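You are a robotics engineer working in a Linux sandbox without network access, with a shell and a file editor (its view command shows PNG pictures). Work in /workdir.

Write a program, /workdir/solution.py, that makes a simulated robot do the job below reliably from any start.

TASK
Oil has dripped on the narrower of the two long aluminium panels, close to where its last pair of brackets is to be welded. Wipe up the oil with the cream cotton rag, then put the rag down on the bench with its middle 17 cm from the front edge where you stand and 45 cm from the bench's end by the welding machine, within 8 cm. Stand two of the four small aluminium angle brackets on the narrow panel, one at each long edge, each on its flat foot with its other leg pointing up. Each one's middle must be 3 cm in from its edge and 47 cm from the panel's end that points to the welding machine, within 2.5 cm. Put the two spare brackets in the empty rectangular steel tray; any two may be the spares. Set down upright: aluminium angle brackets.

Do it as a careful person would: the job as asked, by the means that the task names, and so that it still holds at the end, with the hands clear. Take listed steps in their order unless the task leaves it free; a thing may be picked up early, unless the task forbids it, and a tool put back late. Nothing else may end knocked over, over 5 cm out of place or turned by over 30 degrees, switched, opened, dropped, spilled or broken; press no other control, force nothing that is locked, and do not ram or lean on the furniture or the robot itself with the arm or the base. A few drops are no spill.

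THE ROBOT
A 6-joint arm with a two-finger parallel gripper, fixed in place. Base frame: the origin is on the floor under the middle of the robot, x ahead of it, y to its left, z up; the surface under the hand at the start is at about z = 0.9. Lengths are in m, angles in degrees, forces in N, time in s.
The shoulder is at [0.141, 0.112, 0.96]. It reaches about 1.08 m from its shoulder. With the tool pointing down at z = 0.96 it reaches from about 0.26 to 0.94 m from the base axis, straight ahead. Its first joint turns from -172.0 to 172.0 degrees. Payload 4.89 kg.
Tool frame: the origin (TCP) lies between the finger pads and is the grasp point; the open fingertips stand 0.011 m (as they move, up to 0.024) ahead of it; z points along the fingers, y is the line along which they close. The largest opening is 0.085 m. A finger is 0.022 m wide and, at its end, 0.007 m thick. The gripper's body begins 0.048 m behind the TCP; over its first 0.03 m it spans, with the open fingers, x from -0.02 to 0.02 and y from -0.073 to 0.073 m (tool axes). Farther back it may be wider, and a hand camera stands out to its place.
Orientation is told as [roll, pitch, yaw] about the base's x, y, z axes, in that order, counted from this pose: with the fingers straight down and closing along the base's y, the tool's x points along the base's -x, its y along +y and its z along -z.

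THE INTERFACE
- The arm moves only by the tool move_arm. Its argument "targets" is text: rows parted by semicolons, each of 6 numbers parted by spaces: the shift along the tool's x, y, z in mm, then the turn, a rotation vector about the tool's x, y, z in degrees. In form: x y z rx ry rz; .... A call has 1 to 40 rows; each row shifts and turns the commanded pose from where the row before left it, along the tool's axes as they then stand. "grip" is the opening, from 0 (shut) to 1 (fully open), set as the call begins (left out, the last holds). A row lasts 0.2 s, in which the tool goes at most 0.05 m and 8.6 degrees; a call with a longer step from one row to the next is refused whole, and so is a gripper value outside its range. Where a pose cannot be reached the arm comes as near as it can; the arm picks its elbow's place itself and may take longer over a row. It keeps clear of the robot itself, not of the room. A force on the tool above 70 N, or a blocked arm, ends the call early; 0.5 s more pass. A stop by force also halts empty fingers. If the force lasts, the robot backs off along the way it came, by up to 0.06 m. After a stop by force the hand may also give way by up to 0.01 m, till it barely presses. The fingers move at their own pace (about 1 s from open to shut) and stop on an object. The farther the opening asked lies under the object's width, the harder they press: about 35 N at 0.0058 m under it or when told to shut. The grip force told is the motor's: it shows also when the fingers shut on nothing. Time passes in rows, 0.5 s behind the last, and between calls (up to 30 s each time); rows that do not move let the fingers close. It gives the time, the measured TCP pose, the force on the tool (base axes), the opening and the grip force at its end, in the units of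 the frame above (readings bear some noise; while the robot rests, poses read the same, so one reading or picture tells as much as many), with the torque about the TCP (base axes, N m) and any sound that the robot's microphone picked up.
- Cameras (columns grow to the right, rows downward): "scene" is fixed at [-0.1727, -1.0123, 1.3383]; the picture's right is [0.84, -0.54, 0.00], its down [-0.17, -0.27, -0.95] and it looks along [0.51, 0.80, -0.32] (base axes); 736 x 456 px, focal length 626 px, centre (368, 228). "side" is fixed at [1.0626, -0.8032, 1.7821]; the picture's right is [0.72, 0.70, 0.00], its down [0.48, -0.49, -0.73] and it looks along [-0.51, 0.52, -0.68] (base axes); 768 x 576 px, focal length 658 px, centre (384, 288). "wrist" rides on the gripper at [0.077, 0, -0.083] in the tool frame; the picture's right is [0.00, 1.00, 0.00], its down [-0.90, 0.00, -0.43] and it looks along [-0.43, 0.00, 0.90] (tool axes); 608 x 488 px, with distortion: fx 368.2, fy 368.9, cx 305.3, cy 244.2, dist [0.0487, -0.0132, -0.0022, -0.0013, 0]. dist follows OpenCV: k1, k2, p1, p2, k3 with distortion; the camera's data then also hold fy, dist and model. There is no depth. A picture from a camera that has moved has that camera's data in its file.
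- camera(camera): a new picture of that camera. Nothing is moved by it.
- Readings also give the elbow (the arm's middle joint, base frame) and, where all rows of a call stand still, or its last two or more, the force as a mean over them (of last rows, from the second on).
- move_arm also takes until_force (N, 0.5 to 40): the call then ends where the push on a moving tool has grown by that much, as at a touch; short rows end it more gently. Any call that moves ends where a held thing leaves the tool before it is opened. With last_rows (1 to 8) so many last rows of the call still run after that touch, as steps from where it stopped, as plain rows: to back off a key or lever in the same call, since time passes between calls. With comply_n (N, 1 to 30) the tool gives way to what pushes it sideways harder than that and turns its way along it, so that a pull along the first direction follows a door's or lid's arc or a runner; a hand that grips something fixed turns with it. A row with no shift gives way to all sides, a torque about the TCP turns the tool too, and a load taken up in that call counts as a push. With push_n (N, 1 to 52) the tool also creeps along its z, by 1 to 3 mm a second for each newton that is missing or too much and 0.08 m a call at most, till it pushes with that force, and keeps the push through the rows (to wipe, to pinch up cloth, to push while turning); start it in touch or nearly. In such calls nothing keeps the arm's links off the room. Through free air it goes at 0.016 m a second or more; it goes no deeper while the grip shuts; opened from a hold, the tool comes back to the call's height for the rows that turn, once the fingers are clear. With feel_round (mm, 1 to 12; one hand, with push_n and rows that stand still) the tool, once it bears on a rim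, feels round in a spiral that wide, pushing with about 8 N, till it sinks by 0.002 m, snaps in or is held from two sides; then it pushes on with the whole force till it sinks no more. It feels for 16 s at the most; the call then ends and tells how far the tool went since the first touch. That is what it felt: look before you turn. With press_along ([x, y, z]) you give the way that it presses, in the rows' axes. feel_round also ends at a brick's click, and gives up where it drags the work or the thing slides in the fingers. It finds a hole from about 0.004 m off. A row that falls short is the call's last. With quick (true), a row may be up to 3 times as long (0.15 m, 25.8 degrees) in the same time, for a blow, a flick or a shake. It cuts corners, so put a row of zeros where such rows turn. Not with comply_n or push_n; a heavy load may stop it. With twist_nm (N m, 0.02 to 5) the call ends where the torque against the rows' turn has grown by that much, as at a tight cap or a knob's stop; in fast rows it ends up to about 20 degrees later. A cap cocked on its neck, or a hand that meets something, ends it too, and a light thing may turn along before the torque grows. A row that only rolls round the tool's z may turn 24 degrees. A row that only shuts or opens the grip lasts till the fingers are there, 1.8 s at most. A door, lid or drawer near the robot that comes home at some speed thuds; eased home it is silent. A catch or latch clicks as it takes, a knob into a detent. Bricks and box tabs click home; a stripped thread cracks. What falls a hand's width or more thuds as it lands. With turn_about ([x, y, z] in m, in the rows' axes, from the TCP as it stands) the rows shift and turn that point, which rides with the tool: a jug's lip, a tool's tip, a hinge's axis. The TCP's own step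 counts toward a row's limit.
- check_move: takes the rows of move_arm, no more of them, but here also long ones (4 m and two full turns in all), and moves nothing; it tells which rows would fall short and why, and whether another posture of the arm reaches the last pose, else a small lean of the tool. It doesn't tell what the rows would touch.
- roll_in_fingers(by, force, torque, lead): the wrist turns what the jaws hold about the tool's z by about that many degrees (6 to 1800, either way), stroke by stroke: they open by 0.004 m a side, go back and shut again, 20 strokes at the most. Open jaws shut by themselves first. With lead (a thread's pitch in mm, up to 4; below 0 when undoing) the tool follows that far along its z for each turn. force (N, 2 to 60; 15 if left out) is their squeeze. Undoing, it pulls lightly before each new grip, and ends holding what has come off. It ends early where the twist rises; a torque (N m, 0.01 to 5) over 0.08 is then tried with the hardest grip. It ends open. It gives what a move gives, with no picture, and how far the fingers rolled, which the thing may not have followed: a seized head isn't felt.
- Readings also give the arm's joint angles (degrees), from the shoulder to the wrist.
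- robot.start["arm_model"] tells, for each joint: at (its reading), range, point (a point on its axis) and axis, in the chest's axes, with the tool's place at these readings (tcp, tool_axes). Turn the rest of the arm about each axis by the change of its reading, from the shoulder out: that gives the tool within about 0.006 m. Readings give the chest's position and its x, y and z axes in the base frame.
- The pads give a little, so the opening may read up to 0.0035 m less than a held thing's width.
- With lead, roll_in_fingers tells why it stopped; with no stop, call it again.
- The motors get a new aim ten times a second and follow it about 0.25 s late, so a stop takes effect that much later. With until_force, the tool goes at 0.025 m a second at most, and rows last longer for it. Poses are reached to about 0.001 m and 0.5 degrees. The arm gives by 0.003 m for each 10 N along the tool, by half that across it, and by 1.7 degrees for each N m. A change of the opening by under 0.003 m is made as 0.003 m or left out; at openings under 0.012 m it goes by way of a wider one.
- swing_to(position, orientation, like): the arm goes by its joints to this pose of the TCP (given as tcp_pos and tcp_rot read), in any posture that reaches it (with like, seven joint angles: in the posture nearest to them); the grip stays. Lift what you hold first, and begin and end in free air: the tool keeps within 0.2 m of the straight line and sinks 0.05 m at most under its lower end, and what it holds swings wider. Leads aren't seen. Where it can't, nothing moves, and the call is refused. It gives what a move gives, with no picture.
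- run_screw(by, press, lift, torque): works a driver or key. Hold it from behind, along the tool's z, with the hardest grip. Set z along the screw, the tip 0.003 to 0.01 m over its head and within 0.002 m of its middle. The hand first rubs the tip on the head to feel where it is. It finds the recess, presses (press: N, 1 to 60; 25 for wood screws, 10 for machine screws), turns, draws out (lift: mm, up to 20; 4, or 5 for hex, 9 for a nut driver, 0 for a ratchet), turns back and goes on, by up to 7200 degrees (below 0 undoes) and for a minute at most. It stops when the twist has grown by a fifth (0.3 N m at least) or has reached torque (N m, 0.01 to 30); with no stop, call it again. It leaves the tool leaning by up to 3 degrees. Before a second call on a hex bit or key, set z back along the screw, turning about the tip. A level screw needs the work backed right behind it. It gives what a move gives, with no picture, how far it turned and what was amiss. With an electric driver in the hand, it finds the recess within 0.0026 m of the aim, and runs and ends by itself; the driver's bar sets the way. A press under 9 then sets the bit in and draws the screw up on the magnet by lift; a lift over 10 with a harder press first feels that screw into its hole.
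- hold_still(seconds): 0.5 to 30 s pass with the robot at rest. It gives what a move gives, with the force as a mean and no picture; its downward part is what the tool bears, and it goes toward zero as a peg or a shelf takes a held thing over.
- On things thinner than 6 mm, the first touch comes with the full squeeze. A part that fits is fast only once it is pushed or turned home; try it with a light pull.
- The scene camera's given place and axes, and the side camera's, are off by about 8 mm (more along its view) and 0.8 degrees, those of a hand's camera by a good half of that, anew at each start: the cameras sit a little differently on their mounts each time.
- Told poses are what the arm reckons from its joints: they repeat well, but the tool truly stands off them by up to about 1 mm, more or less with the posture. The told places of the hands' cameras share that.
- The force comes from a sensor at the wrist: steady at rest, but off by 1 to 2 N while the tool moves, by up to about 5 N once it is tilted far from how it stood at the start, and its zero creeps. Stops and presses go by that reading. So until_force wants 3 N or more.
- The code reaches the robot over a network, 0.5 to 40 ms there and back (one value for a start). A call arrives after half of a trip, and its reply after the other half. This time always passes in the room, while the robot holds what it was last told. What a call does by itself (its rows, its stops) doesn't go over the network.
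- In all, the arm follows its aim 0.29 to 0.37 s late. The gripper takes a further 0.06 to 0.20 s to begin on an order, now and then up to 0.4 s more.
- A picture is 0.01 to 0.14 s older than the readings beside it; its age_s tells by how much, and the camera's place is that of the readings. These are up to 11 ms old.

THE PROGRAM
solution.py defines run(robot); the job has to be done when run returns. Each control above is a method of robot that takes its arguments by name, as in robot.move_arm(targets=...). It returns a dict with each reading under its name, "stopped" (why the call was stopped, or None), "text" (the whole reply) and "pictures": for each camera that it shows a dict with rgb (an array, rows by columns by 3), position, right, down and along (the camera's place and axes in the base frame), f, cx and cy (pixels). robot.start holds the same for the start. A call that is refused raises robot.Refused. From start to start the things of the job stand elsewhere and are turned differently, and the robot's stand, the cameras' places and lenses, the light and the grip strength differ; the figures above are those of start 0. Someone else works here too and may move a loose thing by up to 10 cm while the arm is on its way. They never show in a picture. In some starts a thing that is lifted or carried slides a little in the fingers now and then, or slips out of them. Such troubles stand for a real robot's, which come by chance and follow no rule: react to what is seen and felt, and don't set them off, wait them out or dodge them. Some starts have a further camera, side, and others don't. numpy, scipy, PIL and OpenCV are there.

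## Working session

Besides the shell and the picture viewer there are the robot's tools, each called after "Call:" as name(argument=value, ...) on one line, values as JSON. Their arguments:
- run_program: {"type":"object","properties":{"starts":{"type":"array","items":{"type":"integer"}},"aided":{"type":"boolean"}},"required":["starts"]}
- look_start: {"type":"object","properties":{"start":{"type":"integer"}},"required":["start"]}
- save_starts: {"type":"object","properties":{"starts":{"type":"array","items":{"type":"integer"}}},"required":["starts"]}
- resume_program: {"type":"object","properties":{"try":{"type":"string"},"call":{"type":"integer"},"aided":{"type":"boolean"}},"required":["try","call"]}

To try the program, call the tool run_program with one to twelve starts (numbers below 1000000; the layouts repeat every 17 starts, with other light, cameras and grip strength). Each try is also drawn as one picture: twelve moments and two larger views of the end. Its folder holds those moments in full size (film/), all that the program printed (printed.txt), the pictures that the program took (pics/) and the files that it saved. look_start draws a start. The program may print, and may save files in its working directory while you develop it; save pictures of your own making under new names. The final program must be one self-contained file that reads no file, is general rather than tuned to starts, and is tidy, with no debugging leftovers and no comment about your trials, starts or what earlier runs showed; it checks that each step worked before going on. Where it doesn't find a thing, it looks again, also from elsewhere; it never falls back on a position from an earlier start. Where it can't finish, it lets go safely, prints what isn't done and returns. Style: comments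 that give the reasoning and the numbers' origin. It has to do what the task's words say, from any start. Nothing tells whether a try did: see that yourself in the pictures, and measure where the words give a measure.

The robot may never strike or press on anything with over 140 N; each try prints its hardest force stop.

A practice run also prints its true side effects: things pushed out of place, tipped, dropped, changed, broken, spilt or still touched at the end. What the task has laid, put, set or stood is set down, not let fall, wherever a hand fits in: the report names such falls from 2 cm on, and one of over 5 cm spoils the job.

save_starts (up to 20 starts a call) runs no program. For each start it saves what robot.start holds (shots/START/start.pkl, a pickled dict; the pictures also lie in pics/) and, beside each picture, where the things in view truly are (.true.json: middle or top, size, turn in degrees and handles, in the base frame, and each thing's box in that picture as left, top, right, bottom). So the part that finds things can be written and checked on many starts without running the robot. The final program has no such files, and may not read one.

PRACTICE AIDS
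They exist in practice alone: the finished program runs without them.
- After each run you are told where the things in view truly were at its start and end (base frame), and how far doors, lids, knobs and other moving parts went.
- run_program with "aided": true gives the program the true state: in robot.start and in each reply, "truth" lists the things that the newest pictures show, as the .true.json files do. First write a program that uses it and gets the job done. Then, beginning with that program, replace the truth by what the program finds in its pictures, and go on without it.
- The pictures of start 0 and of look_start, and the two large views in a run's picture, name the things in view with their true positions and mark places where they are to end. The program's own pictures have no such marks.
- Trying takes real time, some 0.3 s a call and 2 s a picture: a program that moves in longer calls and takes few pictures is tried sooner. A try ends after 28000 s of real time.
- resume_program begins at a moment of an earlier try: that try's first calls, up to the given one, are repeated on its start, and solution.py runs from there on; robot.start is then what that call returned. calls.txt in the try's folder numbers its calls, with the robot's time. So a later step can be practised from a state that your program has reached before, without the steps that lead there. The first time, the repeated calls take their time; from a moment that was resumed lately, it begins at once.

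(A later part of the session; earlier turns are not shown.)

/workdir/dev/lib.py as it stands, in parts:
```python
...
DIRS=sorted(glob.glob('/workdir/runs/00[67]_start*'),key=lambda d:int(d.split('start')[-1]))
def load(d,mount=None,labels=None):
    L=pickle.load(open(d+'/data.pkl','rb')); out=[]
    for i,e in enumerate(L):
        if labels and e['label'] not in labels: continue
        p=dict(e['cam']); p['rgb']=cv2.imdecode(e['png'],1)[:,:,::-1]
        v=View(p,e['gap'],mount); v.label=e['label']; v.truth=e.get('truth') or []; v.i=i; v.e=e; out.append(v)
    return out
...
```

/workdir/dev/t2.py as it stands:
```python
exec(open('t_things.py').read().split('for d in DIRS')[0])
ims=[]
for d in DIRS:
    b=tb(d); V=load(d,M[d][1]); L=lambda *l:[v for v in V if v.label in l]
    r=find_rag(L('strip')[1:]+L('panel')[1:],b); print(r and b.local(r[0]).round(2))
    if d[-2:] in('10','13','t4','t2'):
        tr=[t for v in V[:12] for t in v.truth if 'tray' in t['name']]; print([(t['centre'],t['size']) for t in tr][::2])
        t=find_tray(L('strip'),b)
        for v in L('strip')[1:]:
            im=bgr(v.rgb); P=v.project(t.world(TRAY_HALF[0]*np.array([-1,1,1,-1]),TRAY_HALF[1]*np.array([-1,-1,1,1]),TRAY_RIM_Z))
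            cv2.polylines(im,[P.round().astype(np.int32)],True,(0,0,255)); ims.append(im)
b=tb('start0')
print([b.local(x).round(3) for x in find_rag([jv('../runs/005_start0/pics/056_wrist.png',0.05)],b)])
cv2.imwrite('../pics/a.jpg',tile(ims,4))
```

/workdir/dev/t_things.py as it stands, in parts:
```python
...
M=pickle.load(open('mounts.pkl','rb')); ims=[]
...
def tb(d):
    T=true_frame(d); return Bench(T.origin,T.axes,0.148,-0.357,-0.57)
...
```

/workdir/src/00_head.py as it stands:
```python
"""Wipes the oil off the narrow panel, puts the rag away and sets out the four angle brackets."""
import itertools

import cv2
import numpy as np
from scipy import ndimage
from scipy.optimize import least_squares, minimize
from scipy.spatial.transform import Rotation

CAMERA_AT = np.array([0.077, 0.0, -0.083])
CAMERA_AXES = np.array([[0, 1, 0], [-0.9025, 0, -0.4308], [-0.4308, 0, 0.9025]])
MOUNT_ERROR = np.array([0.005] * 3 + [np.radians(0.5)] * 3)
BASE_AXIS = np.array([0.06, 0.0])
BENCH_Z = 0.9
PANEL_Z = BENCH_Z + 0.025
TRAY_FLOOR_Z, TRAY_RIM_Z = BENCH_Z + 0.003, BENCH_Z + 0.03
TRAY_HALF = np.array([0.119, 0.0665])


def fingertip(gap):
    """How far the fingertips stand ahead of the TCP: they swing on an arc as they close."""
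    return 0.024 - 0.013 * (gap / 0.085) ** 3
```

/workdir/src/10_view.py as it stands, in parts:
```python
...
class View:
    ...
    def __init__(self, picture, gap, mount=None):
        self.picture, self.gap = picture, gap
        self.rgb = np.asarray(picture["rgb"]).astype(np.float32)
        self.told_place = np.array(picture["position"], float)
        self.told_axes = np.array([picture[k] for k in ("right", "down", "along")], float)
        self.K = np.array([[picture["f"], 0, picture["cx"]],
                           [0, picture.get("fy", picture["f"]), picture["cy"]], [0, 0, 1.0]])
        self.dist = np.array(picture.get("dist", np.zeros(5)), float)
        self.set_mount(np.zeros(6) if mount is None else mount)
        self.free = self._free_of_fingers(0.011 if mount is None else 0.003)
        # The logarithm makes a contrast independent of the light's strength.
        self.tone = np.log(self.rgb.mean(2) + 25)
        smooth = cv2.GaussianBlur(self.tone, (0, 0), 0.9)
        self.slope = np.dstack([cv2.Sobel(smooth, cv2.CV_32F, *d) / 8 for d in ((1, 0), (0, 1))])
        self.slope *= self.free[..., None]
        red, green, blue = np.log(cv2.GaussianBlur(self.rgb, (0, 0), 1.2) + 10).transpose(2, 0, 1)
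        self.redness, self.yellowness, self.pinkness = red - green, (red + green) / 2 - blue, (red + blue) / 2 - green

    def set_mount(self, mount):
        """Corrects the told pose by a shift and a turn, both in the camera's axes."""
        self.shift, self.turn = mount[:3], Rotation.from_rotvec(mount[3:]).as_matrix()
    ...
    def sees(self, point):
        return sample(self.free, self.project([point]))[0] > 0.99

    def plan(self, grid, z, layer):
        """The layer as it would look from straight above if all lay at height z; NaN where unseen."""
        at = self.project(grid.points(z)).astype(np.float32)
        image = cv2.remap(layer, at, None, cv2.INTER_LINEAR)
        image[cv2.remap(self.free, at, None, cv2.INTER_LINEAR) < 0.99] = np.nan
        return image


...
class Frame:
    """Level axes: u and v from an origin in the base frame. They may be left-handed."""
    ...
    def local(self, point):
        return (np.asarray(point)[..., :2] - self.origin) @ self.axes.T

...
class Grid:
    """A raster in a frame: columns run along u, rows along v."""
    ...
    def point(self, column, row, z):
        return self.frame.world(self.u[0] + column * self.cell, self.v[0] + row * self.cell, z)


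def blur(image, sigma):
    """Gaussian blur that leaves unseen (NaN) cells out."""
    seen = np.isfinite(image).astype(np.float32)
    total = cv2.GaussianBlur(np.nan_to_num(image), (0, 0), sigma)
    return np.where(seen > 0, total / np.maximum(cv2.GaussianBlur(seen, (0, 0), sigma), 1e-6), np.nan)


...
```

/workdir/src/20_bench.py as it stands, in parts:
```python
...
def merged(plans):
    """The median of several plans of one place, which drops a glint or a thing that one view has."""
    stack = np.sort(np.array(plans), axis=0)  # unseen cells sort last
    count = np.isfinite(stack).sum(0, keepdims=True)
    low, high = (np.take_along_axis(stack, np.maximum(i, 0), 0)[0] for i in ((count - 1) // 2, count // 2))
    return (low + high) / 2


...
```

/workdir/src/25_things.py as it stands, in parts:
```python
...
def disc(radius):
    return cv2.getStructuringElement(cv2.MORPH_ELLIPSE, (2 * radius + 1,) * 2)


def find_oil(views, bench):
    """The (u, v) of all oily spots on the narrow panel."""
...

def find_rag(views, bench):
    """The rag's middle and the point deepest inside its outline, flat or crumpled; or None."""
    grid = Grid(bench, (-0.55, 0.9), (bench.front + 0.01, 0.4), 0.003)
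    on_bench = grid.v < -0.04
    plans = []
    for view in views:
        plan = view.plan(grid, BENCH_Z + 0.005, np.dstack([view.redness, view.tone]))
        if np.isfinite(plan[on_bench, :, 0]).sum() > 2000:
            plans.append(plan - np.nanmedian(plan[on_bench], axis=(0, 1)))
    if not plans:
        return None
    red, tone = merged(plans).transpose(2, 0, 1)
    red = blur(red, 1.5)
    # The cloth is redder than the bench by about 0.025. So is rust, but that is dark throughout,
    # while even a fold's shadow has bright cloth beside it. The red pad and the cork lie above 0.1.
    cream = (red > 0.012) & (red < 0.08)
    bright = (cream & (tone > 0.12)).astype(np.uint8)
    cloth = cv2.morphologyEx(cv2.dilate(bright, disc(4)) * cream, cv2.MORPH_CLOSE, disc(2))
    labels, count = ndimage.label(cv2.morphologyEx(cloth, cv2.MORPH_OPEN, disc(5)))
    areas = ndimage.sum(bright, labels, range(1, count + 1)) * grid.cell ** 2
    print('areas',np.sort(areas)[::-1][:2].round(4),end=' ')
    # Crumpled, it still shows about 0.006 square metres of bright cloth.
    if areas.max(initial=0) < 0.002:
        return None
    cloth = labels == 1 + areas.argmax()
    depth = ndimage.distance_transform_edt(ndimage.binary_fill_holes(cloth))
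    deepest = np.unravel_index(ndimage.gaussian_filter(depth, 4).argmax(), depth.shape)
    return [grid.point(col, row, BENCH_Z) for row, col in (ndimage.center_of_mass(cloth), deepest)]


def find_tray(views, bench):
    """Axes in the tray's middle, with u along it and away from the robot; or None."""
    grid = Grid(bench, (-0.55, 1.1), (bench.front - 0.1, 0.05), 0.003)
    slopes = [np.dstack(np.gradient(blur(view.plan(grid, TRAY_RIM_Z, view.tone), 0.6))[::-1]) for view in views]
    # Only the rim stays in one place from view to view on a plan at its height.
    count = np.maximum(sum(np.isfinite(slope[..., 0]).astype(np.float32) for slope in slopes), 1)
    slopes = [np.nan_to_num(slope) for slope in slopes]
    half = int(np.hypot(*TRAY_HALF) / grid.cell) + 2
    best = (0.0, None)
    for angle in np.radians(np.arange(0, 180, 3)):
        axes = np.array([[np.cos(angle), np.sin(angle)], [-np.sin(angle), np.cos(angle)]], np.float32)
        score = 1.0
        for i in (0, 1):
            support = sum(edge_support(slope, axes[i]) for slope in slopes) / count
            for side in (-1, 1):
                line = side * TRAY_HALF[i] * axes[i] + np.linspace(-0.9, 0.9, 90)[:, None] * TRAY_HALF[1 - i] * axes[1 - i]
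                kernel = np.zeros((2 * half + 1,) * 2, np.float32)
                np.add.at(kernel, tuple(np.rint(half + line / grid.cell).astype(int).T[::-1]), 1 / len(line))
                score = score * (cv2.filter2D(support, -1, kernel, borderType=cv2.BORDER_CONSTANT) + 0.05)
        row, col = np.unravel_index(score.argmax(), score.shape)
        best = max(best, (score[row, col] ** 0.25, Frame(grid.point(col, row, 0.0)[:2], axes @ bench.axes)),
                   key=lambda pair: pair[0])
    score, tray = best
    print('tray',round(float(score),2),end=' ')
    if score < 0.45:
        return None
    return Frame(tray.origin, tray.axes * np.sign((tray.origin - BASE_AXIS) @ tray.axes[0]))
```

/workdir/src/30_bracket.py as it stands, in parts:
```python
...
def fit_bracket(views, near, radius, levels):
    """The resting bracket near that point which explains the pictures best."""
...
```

View /workdir/pics/a.jpg

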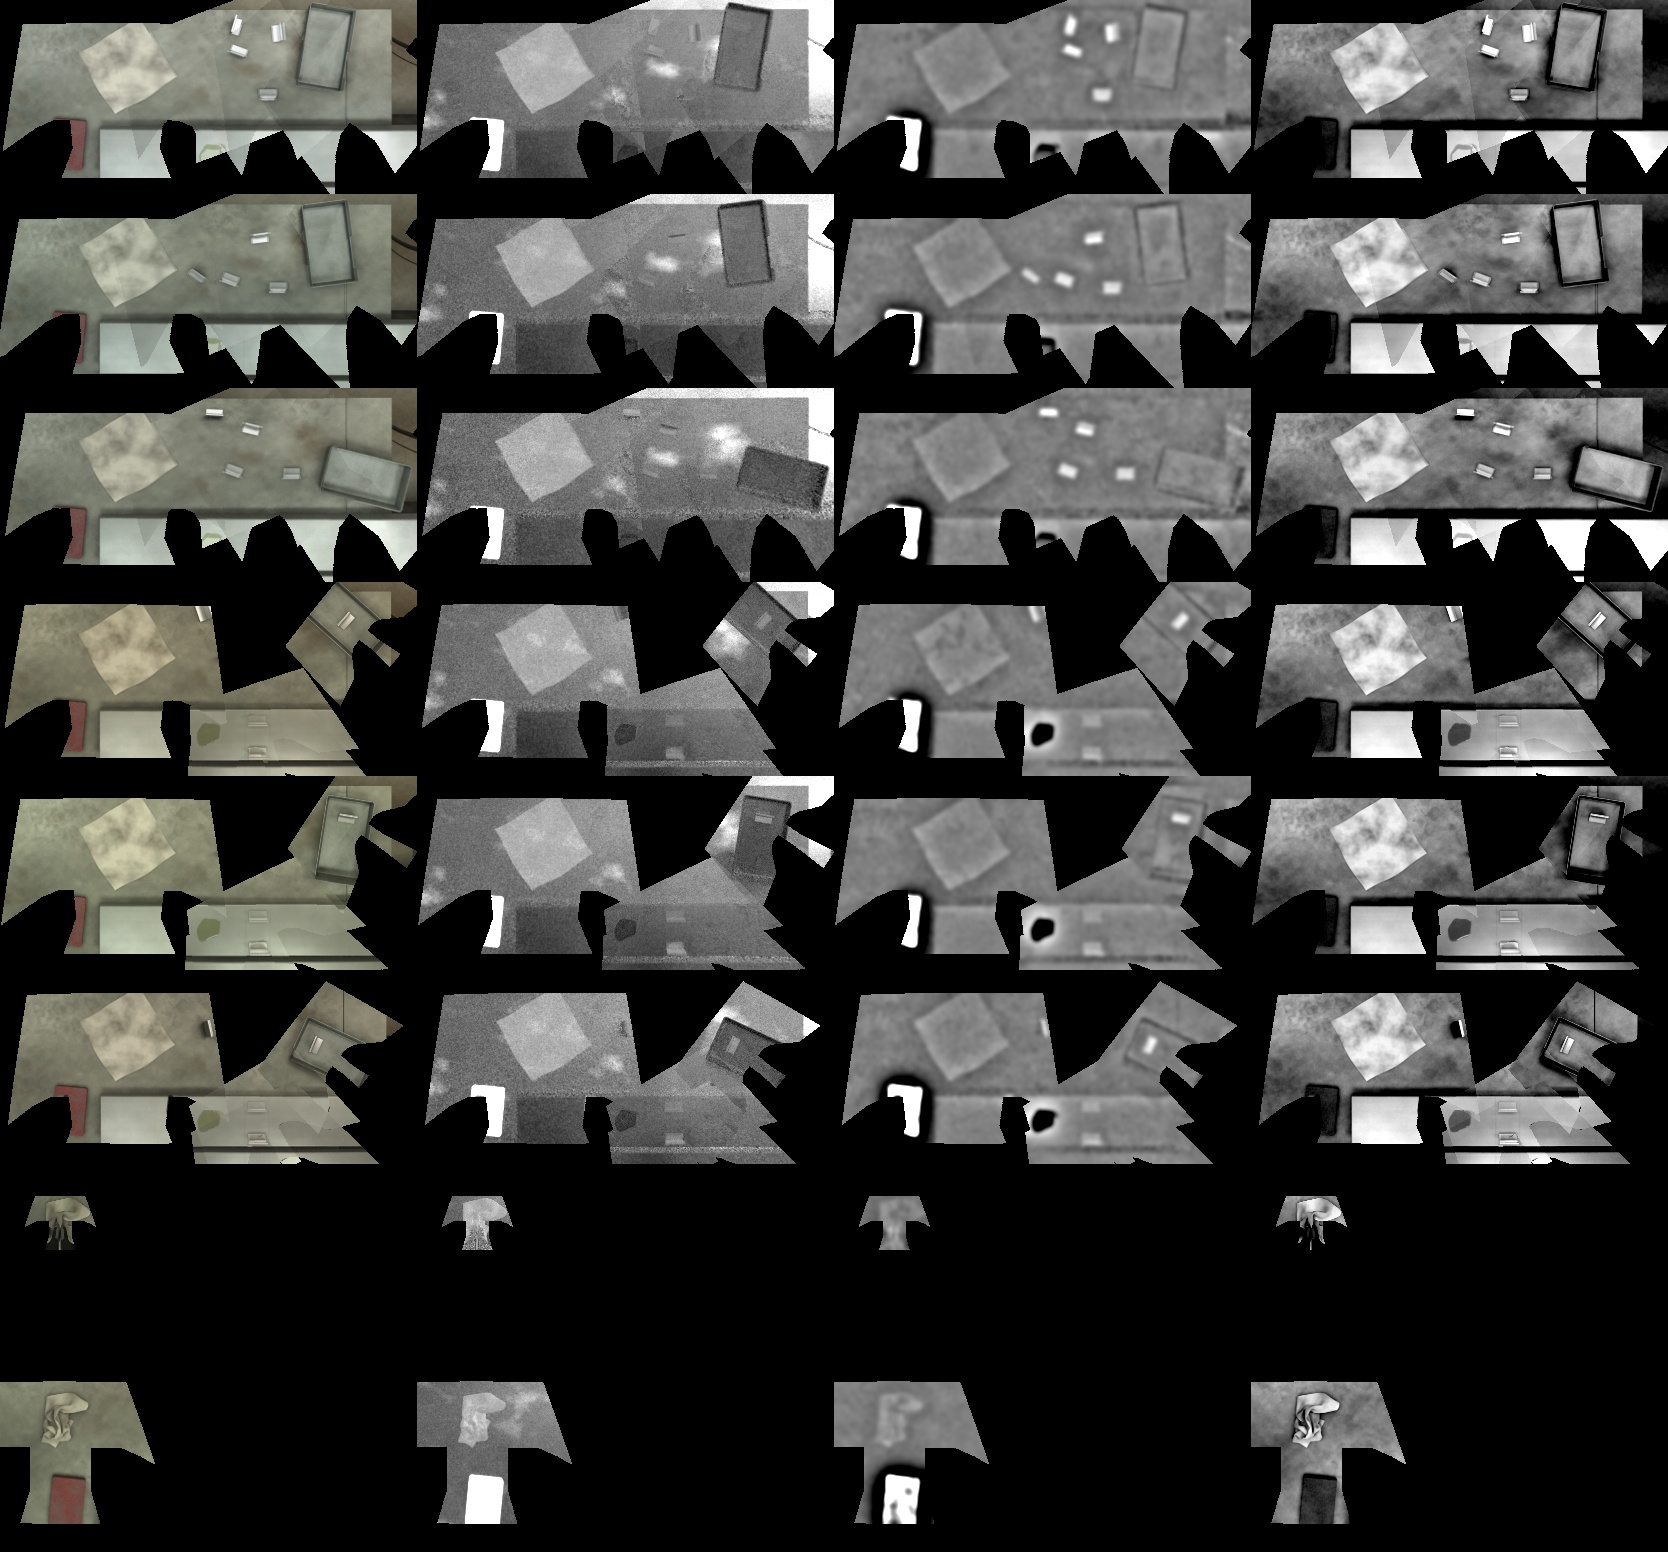

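```bash
cd /workdir && python - <<'E'
s=open('src/25_things.py').read()
s=s.replace('''def find_rag(views, bench):''','''def bench_redness(views, bench):
    """The hue that the bench's top has for this camera in this light."""
    grid = Grid(bench, (-0.5, 0.7), (bench.front + 0.01, -0.04), 0.005)
    return np.nanmedian(merged([view.plan(grid, BENCH_Z, view.redness) for view in views]))


def find_rag(views, bench, plain):''')
s=s.replace('''        plan = view.plan(grid, BENCH_Z + 0.005, np.dstack([view.redness, view.tone]))
        if np.isfinite(plan[on_bench, :, 0]).sum() > 2000:
            plans.append(plan - np.nanmedian(plan[on_bench], axis=(0, 1)))
''','''        plan = view.plan(grid, BENCH_Z + 0.005, np.dstack([view.redness - plain, view.tone]))
        # The exposure differs from picture to picture; bare bench gives its measure.
        bare = plan[on_bench[:, None] & (abs(plan[..., 0]) < 0.01), 1]
        if len(bare) > 1000:
            plans.append(plan - [0, np.median(bare)])
''').replace("    print('areas',np.sort(areas)[::-1][:2].round(4),end=' ')","    print('areas',[(round(areas[i],4),round(float(np.nanmedian(red[labels==i+1])),3),round(float(np.nanmedian(tone[labels==i+1])),2)) for i in np.argsort(-areas)[:2]],end=' ')")
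open('src/25_things.py','w').write(s)
E
cd dev; sed -i "s/(t\['centre'\],t\['size'\])/(t['top'],t['size'])/; s/r=find_rag(L('strip')\[1:\]+L('panel')\[1:\],b)/pl=bench_redness(V[:9],b); find_rag(L('rag'),b,pl); r=find_rag(L('strip')[1:]+L('panel')[1:],b,pl)/; s/0.05)\],b)\])/0.05)],b,bench_redness([jv('..\/runs\/005_start0\/pics\/056_wrist.png',0.05)],b))])/" t2.py; python t2.py | sed 's/np.float64//g'
```

```text
areas [((0.044), 0.026, 0.25), ((0.0011), 0.015, 0.1)] areas [((0.006), 0.015, 0.12), ((0.0038), 0.014, 0.14)] [ 0.83 -0.29]
areas [((0.046), 0.028, 0.26)] areas [((0.0083), 0.017, 0.14)] [ 0.58 -0.3 ]Traceback (most recent call last):
  File "/workdir/dev/t2.py", line 7, in <module>
    tr=[t for v in V[:12] for t in v.truth if 'tray' in t['name']]; print([(t['top'],t['size']) for t in tr][::2])
                                                                            ~^^^^^^^
KeyError: 'top'
```

View /workdir/pics/a.jpg

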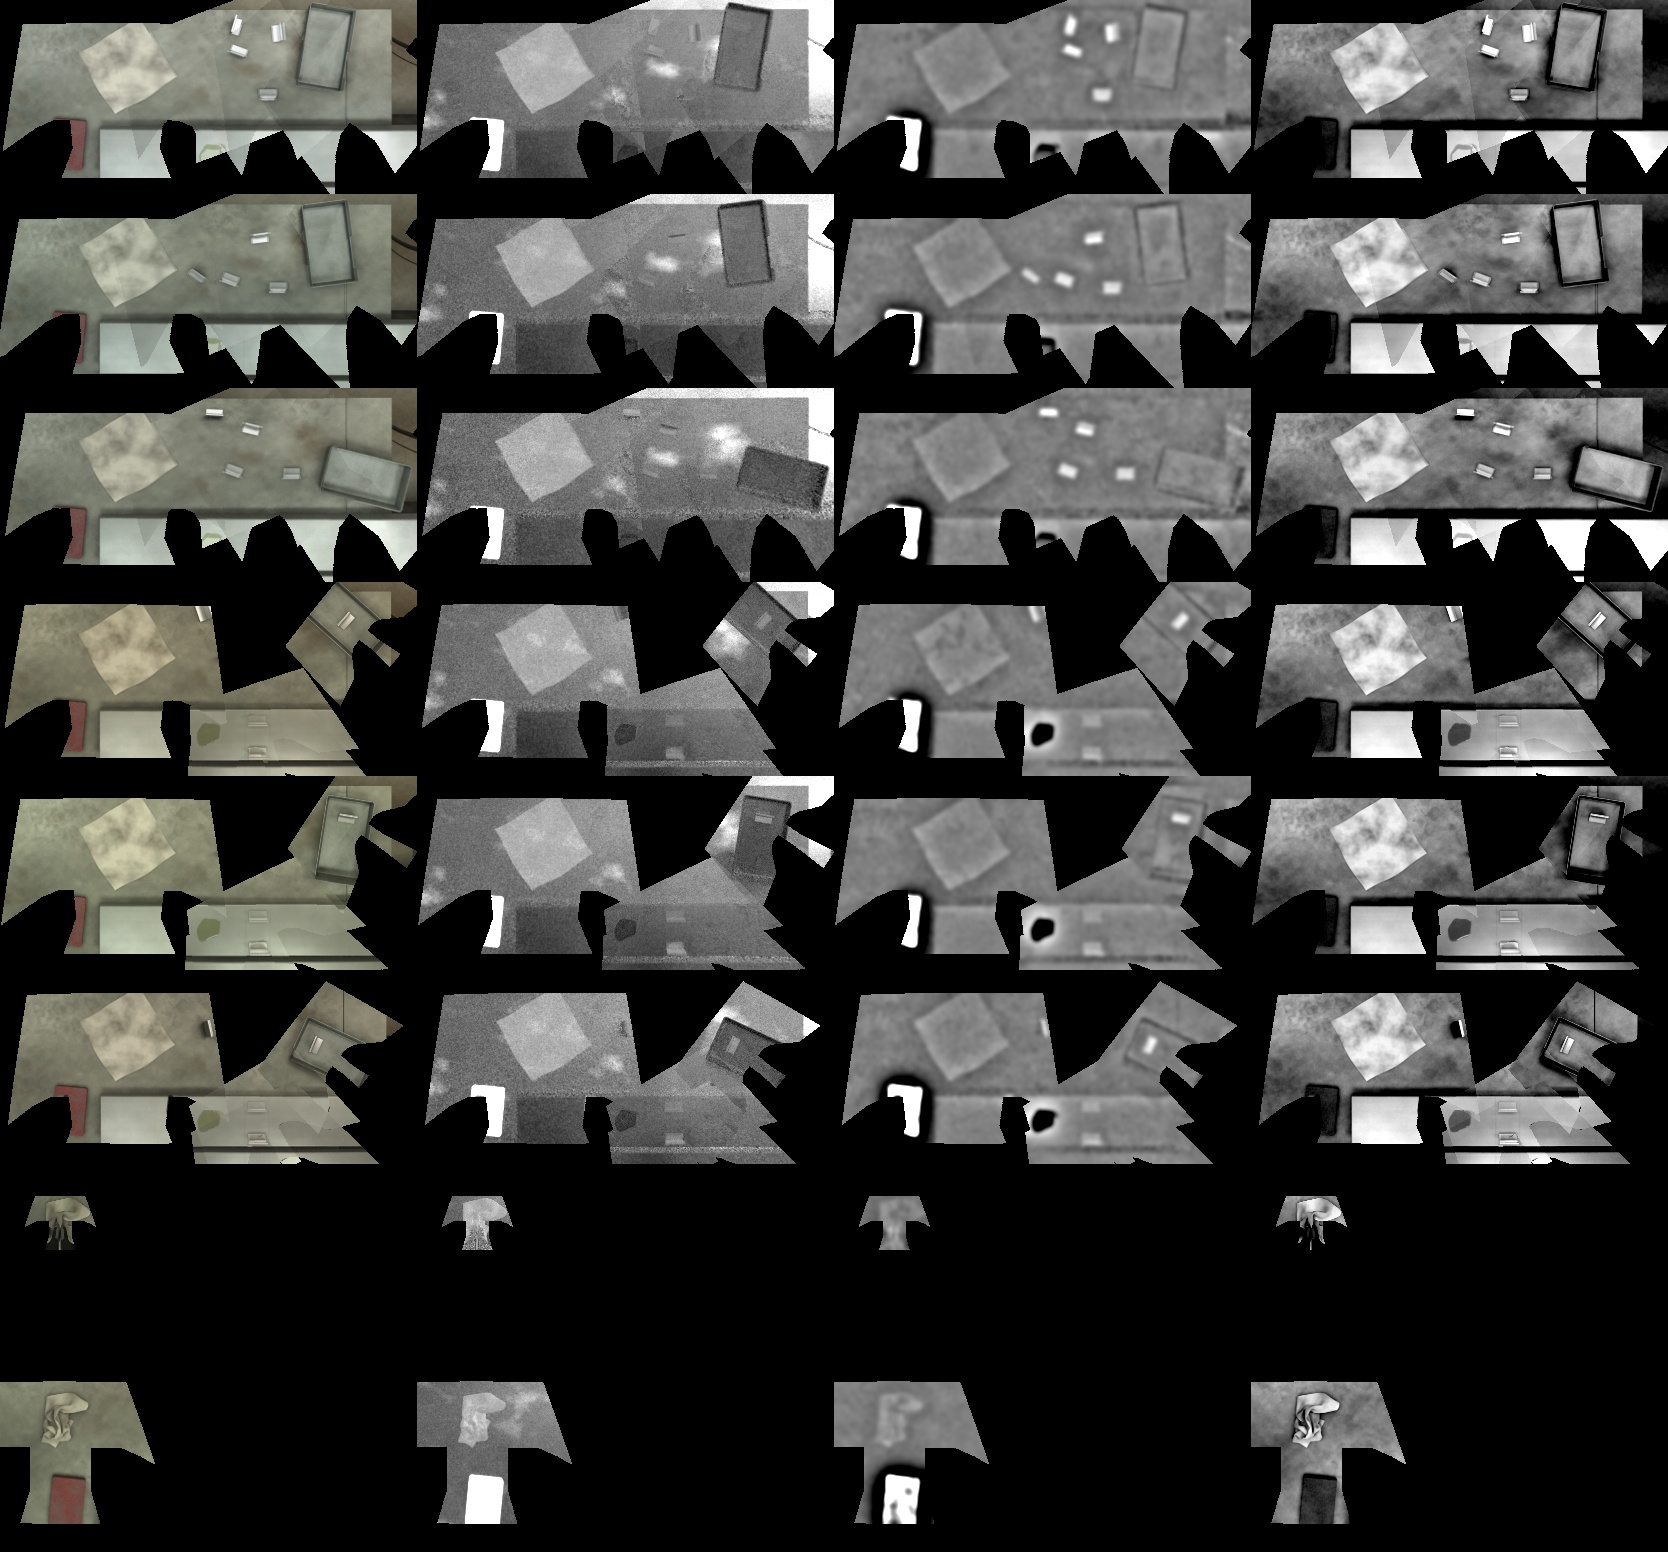

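```bash
cd /workdir && python - <<'E'
s=open('src/25_things.py').read()
a=s.index('    # The cloth is redder'); b=s.index('    depth = ndimage')
s=s[:a]+'''    # The cloth is redder than the bench by about 0.027. So is rust, but that is dark throughout,
    # while even a fold's shadow has bright cloth beside it. The red pad and the cork lie above 0.1.
    cream = (red > 0.015) & (red < 0.08)
    bright = (cream & (tone > 0.12)).astype(np.uint8)
    patches = cv2.morphologyEx(cv2.dilate(bright, disc(4)) * cream, cv2.MORPH_CLOSE, disc(2))
    labels, count = ndimage.label(cv2.morphologyEx(patches, cv2.MORPH_OPEN, disc(5)))
    areas = ndimage.sum(bright, labels, range(1, count + 1)) * grid.cell ** 2
    for i in np.argsort(-areas):
        cloth = (labels == i + 1).astype(np.uint8)
        around = cv2.dilate(cloth, disc(6)) > cv2.dilate(cloth, disc(1))
        print('(%.4f %.3f %.3f)'%(areas[i],np.nanmedian(red[cloth > 0]),np.nanmedian(red[around])),end=' ')
        # Crumpled, it still shows about 0.006 square metres. A lamp's glare has no such outline.
        if areas[i] > 0.002 and np.nanmedian(red[cloth > 0]) > np.nanmedian(red[around]) + 0.015:
            break
    else:
        return None
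'''+s[b:]
open('src/25_things.py','w').write(s)
E
cd dev; sed -i "s/(t\['top'\],t\['size'\])/(t.get('top'),t.get('centre'),t.get('size'))/" t2.py; python t2.py | sed 's/np.float64//g'
```

```text
(0.0434 0.026 0.004) (0.0018 0.016 0.014) None
(0.0438 0.028 0.003) (0.0069 0.018 0.014) (0.0001 0.018 0.015) None
[([0.735, 0.145, 0.903], None, [0.22, 0.12]), ([0.735, 0.145, 0.903], None, [0.22, 0.12]), ([0.735, 0.145, 0.903], None, [0.22, 0.12]), ([0.735, 0.145, 0.903], None, [0.22, 0.12]), ([0.735, 0.145, 0.903], None, [0.22, 0.12]), ([0.735, 0.145, 0.903], None, [0.22, 0.12]), ([0.735, 0.145, 0.903], None, [0.22, 0.12])]
tray 0.69 (0.0427 0.024 0.003) None
(0.0429 0.025 0.004) (0.0023 0.016 0.014) None
[([0.663, 0.118, 0.903], None, [0.22, 0.12]), ([0.663, 0.118, 0.903], None, [0.22, 0.12]), ([0.663, 0.118, 0.903], None, [0.22, 0.12]), ([0.663, 0.118, 0.903], None, [0.22, 0.12]), ([0.663, 0.118, 0.903], None, [0.22, 0.12]), (None, [0.663, 0.118, 0.915], [0.24, 0.135, 0.03]), (None, [0.663, 0.118, 0.915], [0.24, 0.135, 0.03]), (None, [0.663, 0.118, 0.915], [0.24, 0.135, 0.03])]
tray 0.62 (0.0421 0.024 0.004) None
(0.0417 0.027 0.003) (0.0023 0.016 0.014) (0.0008 0.017 0.015) None
(0.0421 0.023 0.004) None
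(0.0424 0.025 0.004) (0.0004 0.017 0.015) None
(0.0427 0.025 0.002) None
(0.0427 0.025 0.004) (0.0020 0.017 0.014) None
[([0.771, 0.102, 0.903], None, [0.22, 0.12]), ([0.771, 0.102, 0.903], None, [0.22, 0.12]), ([0.771, 0.102, 0.903], None, [0.22, 0.12]), ([0.771, 0.102, 0.903], None, [0.22, 0.12]), ([0.771, 0.102, 0.903], None, [0.22, 0.12]), ([0.771, 0.102, 0.903], None, [0.22, 0.12]), ([0.771, 0.102, 0.903], None, [0.22, 0.12])]
tray 0.73 (0.0415 0.025 0.003) None
(0.0429 0.027 0.001) (0.0064 0.016 0.014) (0.0016 0.016 0.013) (0.0003 0.020 0.014) None
(0.0406 0.025 0.004) (0.0030 0.016 0.015) (0.0004 0.017 0.018) None
[([0.791, 0.096, 0.903], None, [0.22, 0.12]), ([0.791, 0.096, 0.903], None, [0.22, 0.12]), ([0.791, 0.096, 0.903], None, [0.22, 0.12]), ([0.791, 0.096, 0.903], None, [0.22, 0.12]), ([0.791, 0.096, 0.903], None, [0.22, 0.12]), (None, [0.791, 0.096, 0.915], [0.24, 0.135, 0.03]), (None, [0.791, 0.096, 0.915], [0.24, 0.135, 0.03]), (None, [0.791, 0.096, 0.915], [0.24, 0.135, 0.03])]
tray 0.65 (0.0431 0.024 0.004) None
(0.0418 0.025 0.003) (0.0042 0.023 0.003) [0.86 0.06]
(0.0067 0.029 0.002) [array([-0.118, -0.207]), array([-0.121, -0.236])]
```

View /workdir/pics/a.jpg

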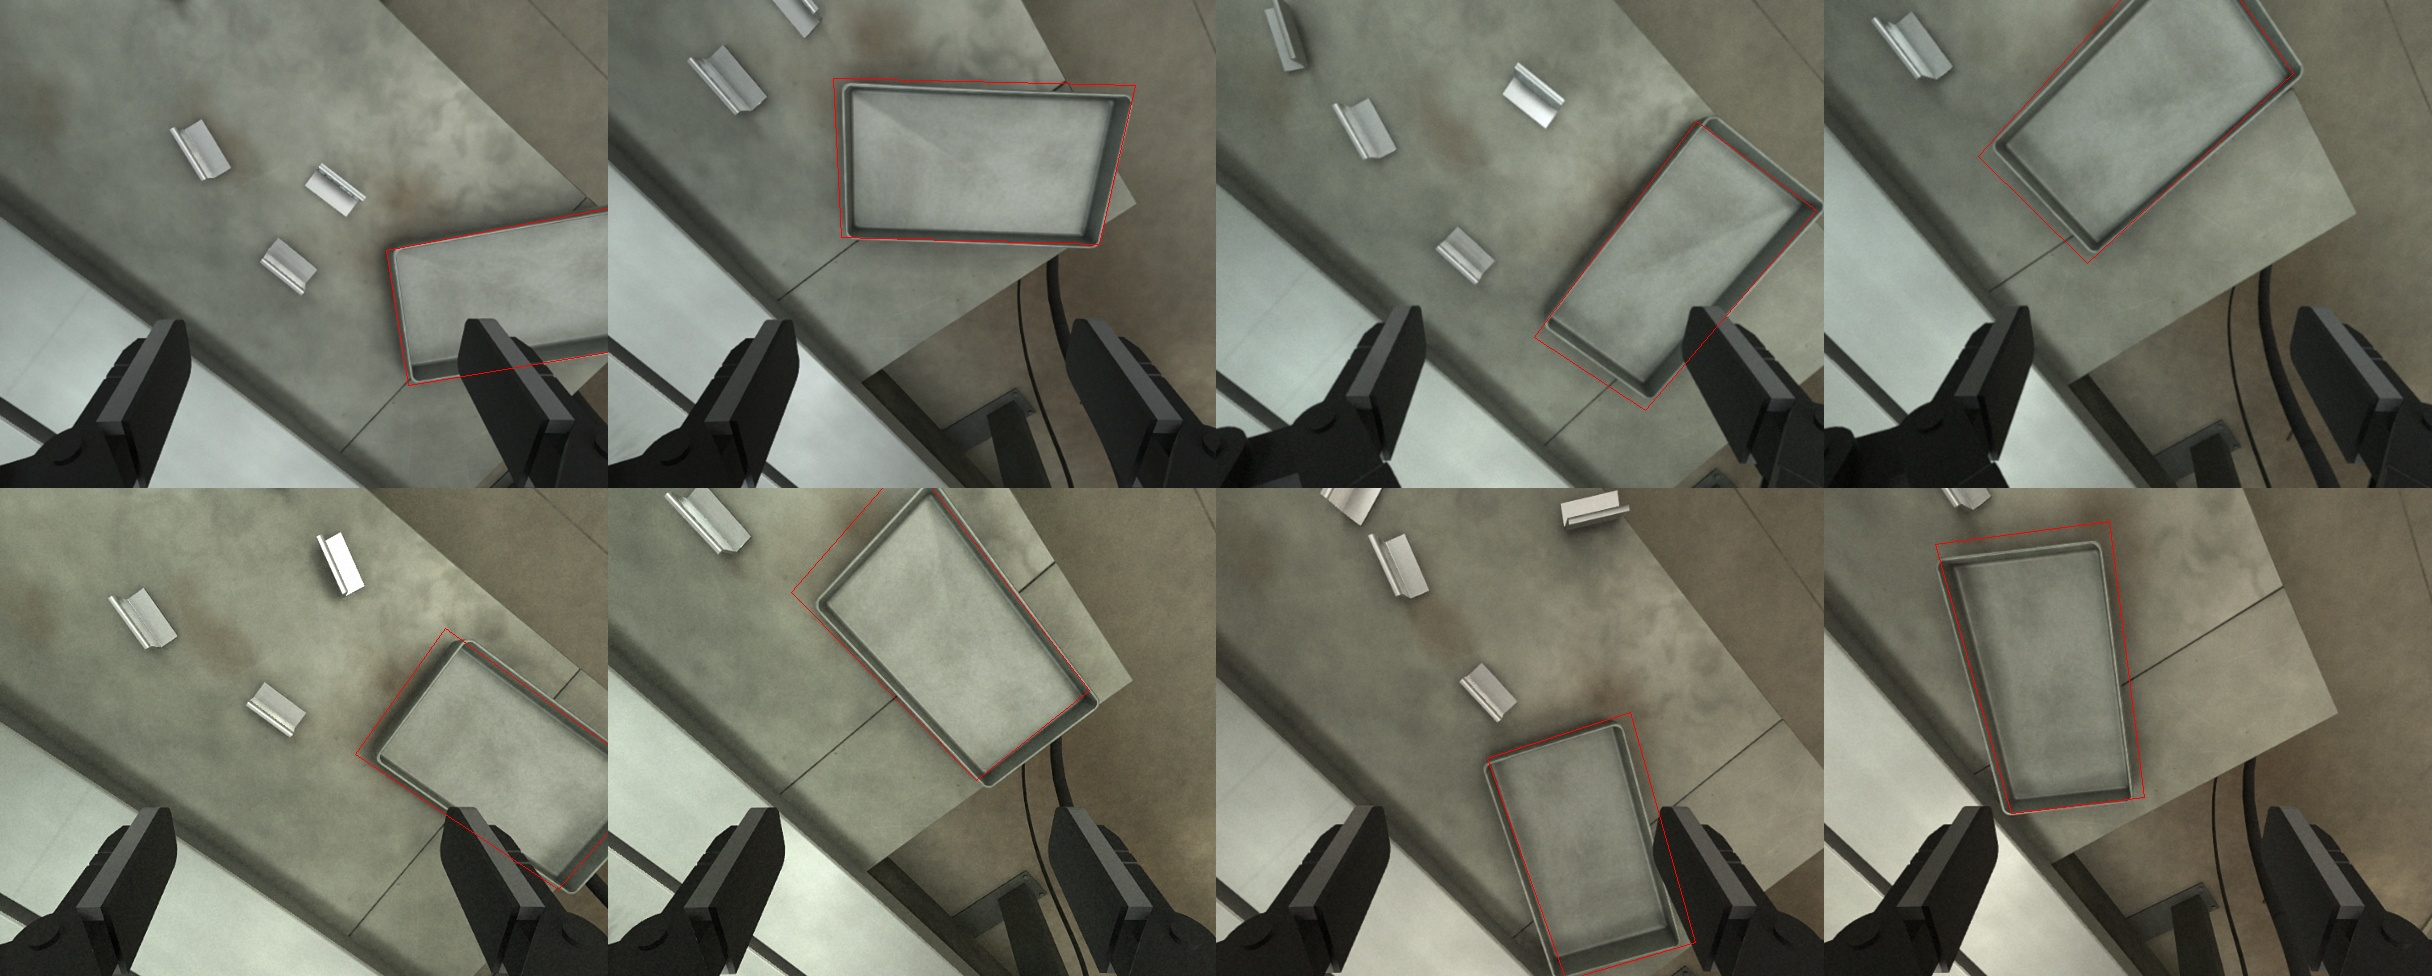

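```bash
cd /workdir/dev; cat > t3.py <<'E'
exec(open('t_things.py').read().split('for d in DIRS')[0])
acc=[]
for d in DIRS:
    if d[-2:] in ('t2','13'): continue
    V=load(d,M[d][1],['strip']); tr=[t for v in V for t in v.truth if 'tray' in t['name']][0]
    a=np.radians(tr['yaw']); F=Frame(tr.get('top',tr.get('centre'))[:2],[[np.cos(a),np.sin(a)],[-np.sin(a),np.cos(a)]])
    g=Grid(F,(-.14,.1401),(-.09,.0901),0.001)
    acc+=[[v.plan(g,z,v.tone) for z in (0.925,0.928,0.93,0.933)] for v in V[1:]]
A=np.nanmean(acc,0)
for m in A:
    r=blur(m,0.5)-blur(m,3); pu=r[50:130].mean(0); pv=r[:,60:220].mean(1)
    print(g.u[pu[:140].argmax()].round(3),g.u[140+pu[140:].argmax()].round(3),g.v[pv[:90].argmax()].round(3),g.v[90+pv[90:].argmax()].round(3),pu.max(),pv.max())
print(A[2][50:130].mean(0)[240:].round(2))
E
python t3.py 2>/dev/null
```

```text
-0.119 0.119 -0.067 0.066 0.052394927 0.05893941
-0.119 0.118 -0.067 0.066 0.11317237 0.11621235
-0.118 0.118 -0.066 0.065 0.13250215 0.13708545
-0.117 0.117 -0.065 0.065 0.11702053 0.13874364
[4.97 4.96 4.95 4.94 4.93 4.89 4.85 4.81 4.79 4.79 4.78 4.77 4.75 4.72
 4.71 4.73 4.8  4.93 4.98 4.9  4.81 4.77 4.76 4.76 4.76 4.77 4.78 4.79
 4.8  4.81 4.82 4.83 4.84 4.84 4.85 4.85 4.86 4.87 4.87 4.88 4.89]
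```

```bash
cd /workdir && python - <<'E'
s=open('src/25_things.py').read()
a=s.index('def find_tray')
s=s[:a]+'''def find_tray(views, bench):
    """Axes in the tray's middle, with u along it and away from the robot; or None."""
    grid = Grid(bench, (0.0, 1.1), (bench.front - 0.1, 0.05), 0.002)
    # The rim is a thin bright line, and only on a plan at its height do the views agree on it.
    lines = []
    for view in views:
        tone = view.plan(grid, TRAY_RIM_Z, cv2.GaussianBlur(view.tone, (0, 0), 0.7))
        ridge = cv2.morphologyEx(np.nan_to_num(tone, nan=9.0), cv2.MORPH_TOPHAT, disc(2))
        lines.append(np.where(np.isfinite(tone), cv2.dilate(np.minimum(ridge / 0.12, 1), disc(1)), np.nan))
    lines = np.nan_to_num(merged(lines), nan=0.2).astype(np.float32)
    half = int(np.hypot(*TRAY_HALF) / grid.cell) + 2
    best, tray = 0.0, None
    for angle in np.radians(np.arange(0, 180, 2)):
        axes = np.array([[np.cos(angle), np.sin(angle)], [-np.sin(angle), np.cos(angle)]])
        spokes, score = TRAY_HALF[:, None] * axes / grid.cell, 1.0
        for out, along in (spokes, spokes[::-1], -spokes, -spokes[::-1]):
            side = np.zeros((2 * half + 1,) * 2, np.float32)
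            cv2.line(side, *(np.rint(half + out + end * along).astype(int) for end in (-0.9, 0.9)), 1.0)
            # A product, so that it takes all four sides.
            score = score * cv2.filter2D(lines, -1, side / side.sum(), borderType=cv2.BORDER_CONSTANT)
        if score.max() > best:
            row, col = np.unravel_index(score.argmax(), score.shape)
            best, tray = score.max(), Frame(grid.point(col, row, 0.0)[:2], axes @ bench.axes)
    print('tray %.2f'%best**.25,end=' ')
    if best < 0.55 ** 4:
        return None
    return Frame(tray.origin, tray.axes * np.sign((tray.origin - BASE_AXIS) @ tray.axes[0]))
'''
s=s.replace("""        print('(%.4f %.3f %.3f)'%(areas[i],np.nanmedian(red[cloth > 0]),np.nanmedian(red[around])),end=' ')\n""","")
open('src/25_things.py','w').write(s)
s=open('src/10_view.py').read()
s=s.replace('''        red, green, blue = np.log(cv2.GaussianBlur(self.rgb, (0, 0), 1.2) + 10).transpose(2, 0, 1)
        self.redness, self.yellowness, self.pinkness = red - green, (red + green) / 2 - blue, (red + blue) / 2 - green
''','''        red, green, blue = np.log(cv2.GaussianBlur(self.rgb, (0, 0), 1.2) + 10).transpose(2, 0, 1)
        self.pinkness = (red + blue) / 2 - green
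        # Where a glare fills a colour channel, the hue tells nothing.
        self.redness, self.yellowness = np.where(self.rgb.max(2) < 245, [red - green, (red + green) / 2 - blue], np.nan)
''')
open('src/10_view.py','w').write(s)
E
sed -i 's/^TRAY_HALF.*/TRAY_HALF = np.array([0.118, 0.0655])/' src/00_head.py
cd dev; cat > t2.py <<'E'
exec(open('t_things.py').read().split('for d in DIRS')[0])
for d in DIRS:
    b=tb(d); V=load(d,M[d][1]); L=lambda *l:[v for v in V if v.label in l]
    print(d[-7:],end=' ')
    tr=[t for v in V[:12] for t in v.truth if 'tray' in t['name']][0]
    t0=time.time(); t=find_tray(L('strip'),b); t0=time.time()-t0
    if t: print((1000*(t.origin-tr.get('centre',tr.get('top'))[:2])).round(0),round((t.yaw-tr['yaw']+90)%180-90),'%.1fs'%t0,end=' ')
    find_tray(L('rag','panel','end'),b)
    pl=bench_redness(V[:9],b)
    o=find_oil(L('panel'),b); print('oil',len(o)*4,end=' '); o=find_oil(V[:12],b); print(o.min(0).round(3),o.max(0).round(3),end=' ')
    print('rag',[b.local(x).round(3) for x in find_rag(L('rag'),b,pl)],find_rag(L('strip')[1:]+L('panel')[1:],b,pl))
E
python t2.py
```

```text
_start1 tray 0.80 [1. 0.] -1 1.7s tray 0.25 oil 3288 [0.298 0.042] [0.362 0.106] rag [array([ 0.082, -0.183]), array([ 0.083, -0.182])] None
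_start2 tray 0.80 [-5. -0.] 0 1.7s tray 0.25 oil 3152 [0.298 0.034] [0.364 0.1  ] rag [array([ 0.084, -0.188]), array([ 0.086, -0.188])] None
_start3 tray 0.85 [2. 1.] -1 1.7s tray 0.23 oil 3304 [0.298 0.044] [0.362 0.108] rag [array([ 0.082, -0.181]), array([ 0.083, -0.179])] None
_start4 tray 0.81 [-0. -1.] 1 1.7s tray 0.26 oil 3300 [0.296 0.04 ] [0.362 0.104] rag [array([ 0.081, -0.183]), array([ 0.083, -0.182])] None
_start5 tray 0.89 [1. 1.] 0 1.7s tray 0.27 oil 3304 [0.298 0.04 ] [0.364 0.106] rag [array([ 0.081, -0.182]), array([ 0.083, -0.182])] None
_start6 tray 0.60 [ 2. -1.] 0 1.7s tray 0.27 oil 3232 [0.298 0.042] [0.362 0.106] rag [array([ 0.081, -0.182]), array([ 0.083, -0.182])] None
_start7 tray 0.90 [-1. -0.] 0 1.6s tray 0.26 oil 3212 [0.296 0.038] [0.362 0.104] rag [array([ 0.081, -0.184]), array([ 0.08 , -0.182])] None
_start8 tray 0.80 [ 2. -1.] 1 1.6s tray 0.25 oil 3272 [0.298 0.042] [0.362 0.106] rag [array([ 0.081, -0.182]), array([ 0.083, -0.182])] None
_start9 tray 0.88 [1. 0.] 0 1.6s tray 0.22 oil 3320 [0.298 0.042] [0.362 0.106] rag [array([ 0.081, -0.182]), array([ 0.083, -0.182])] None
start10 tray 0.86 [-2.  0.] 0 1.6s tray 0.29 oil 3272 [0.298 0.038] [0.364 0.104] rag [array([ 0.084, -0.184]), array([ 0.083, -0.182])] None
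start11 tray 0.76 [-0. -1.] -1 1.6s tray 0.28 oil 3296 [0.296 0.042] [0.362 0.106] rag [array([ 0.08 , -0.183]), array([ 0.08 , -0.182])] None
start12 tray 0.72 [ 3. -1.] 0 1.6s tray 0.25 oil 3304 [0.296 0.044] [0.362 0.108] rag [array([ 0.08 , -0.182]), array([ 0.08 , -0.182])] None
start13 tray 0.72 [-10.   1.] 1 1.6s tray 0.29 oil 3152 [0.294 0.03 ] [0.364 0.098] rag [array([ 0.082, -0.188]), array([ 0.083, -0.188])] None
start14 tray 0.82 [-0.  1.] 0 1.6s tray 0.24 oil 3196 [0.298 0.042] [0.364 0.106] rag [array([ 0.082, -0.183]), array([ 0.083, -0.182])] None
start15 tray 0.90 [-1. -1.] -1 1.5s tray 0.26 oil 3284 [0.298 0.04 ] [0.362 0.104] rag [array([ 0.08 , -0.183]), array([ 0.08 , -0.182])] None
```

```bash
cd /workdir && sed -i "s/    if best < 0.55 \*\* 4:/    if best < 0.42 ** 4:/; /print('tray/d" src/25_things.py && cat >> src/30_bracket.py <<'E'


def pink_spots(views, bench):
    """Places that may hold a bracket, best first: its metal is pinker than bench, panels and tray."""
    spots = []
    for level, v_range in ((BENCH_Z, (bench.front - 0.03, 0.015)), (PANEL_Z, (-0.015, 0.4))):
        grid = Grid(bench, (-0.4, 1.0), v_range, 0.003)
        pink = merged([view.plan(grid, level + 0.012, view.pinkness) for view in views])
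        # Far pinker than any bracket is the red scouring pad.
        pink[blur(pink, 1) > np.nanmedian(pink) + 0.1] = np.nan
        blob = np.nan_to_num(blur(pink, 2.5) - blur(pink, 9))
        for row, col in np.argwhere((blob == cv2.dilate(blob, disc(7))) & (blob > 0.004)):
            spots.append((blob[row, col], grid.point(col, row, level + 0.012)))
    return [(s,spot) for s, spot in sorted(spots, key=lambda pair: -pair[0])]
E
cd dev; cat > t2.py <<'E'
exec(open('t_things.py').read().split('for d in DIRS')[0])
for d in DIRS:
    b=tb(d); V=load(d,M[d][1]); L=lambda *l:[v for v in V if v.label in l]
    for W in (L('rag','strip'),L('check')[-1:],L('check')[1:2]):
        tr={tuple(t['centre']) for v in W for t in v.truth if 'bracket' in t['name']}; out=d[-7:]+' %d:'%len(tr)
        for s,p in pink_spots(W,b)[:9]:
            vs=[v for v in W if v.sees(p)]
            if not vs: continue
            f=fit_bracket(vs,p,0.018,[p[2]-0.012])[0]
            e=min([np.linalg.norm(f.middle-c) for c in tr] or [1])
            out+=' %s%.0f/%.2f'%('*' if e<0.012 else '',s*1000,f.support)
        print(out)
E
python t2.py 2>&1 | grep -v Warn
```

```text
_start1 4: *32/0.80 *31/0.80 *29/0.77 25/0.41 25/0.34 *23/0.79 16/0.51 16/0.32 15/0.49
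_start1 4: *30/0.83 18/0.33 *15/0.68 7/0.39 6/0.42 6/0.44 5/0.45 5/0.31
_start1 4: 31/0.00 18/0.25 *16/0.70 14/0.19 10/0.30 10/0.62 10/0.35 10/0.39 9/0.35
_start2 4: 45/0.46 *34/0.87 25/0.49 *25/0.75 *23/0.75 *22/0.67 22/0.47 20/0.48 20/0.39
_start2 4: *23/0.83 15/0.48 14/0.41 11/0.53 8/0.30 6/0.47 6/0.38 5/0.33 5/0.35
Traceback (most recent call last):
  File "/workdir/dev/t2.py", line 6, in <module>
    for s,p in pink_spots(W,b)[:9]:
               ~~~~~~~~~~^^^^^
  File "<string>", line 560, in pink_spots
  File "<string>", line 214, in merged
  File "<string>", line 214, in <genexpr>
IndexError: index 0 is out of bounds for axis 0 with size 0
```

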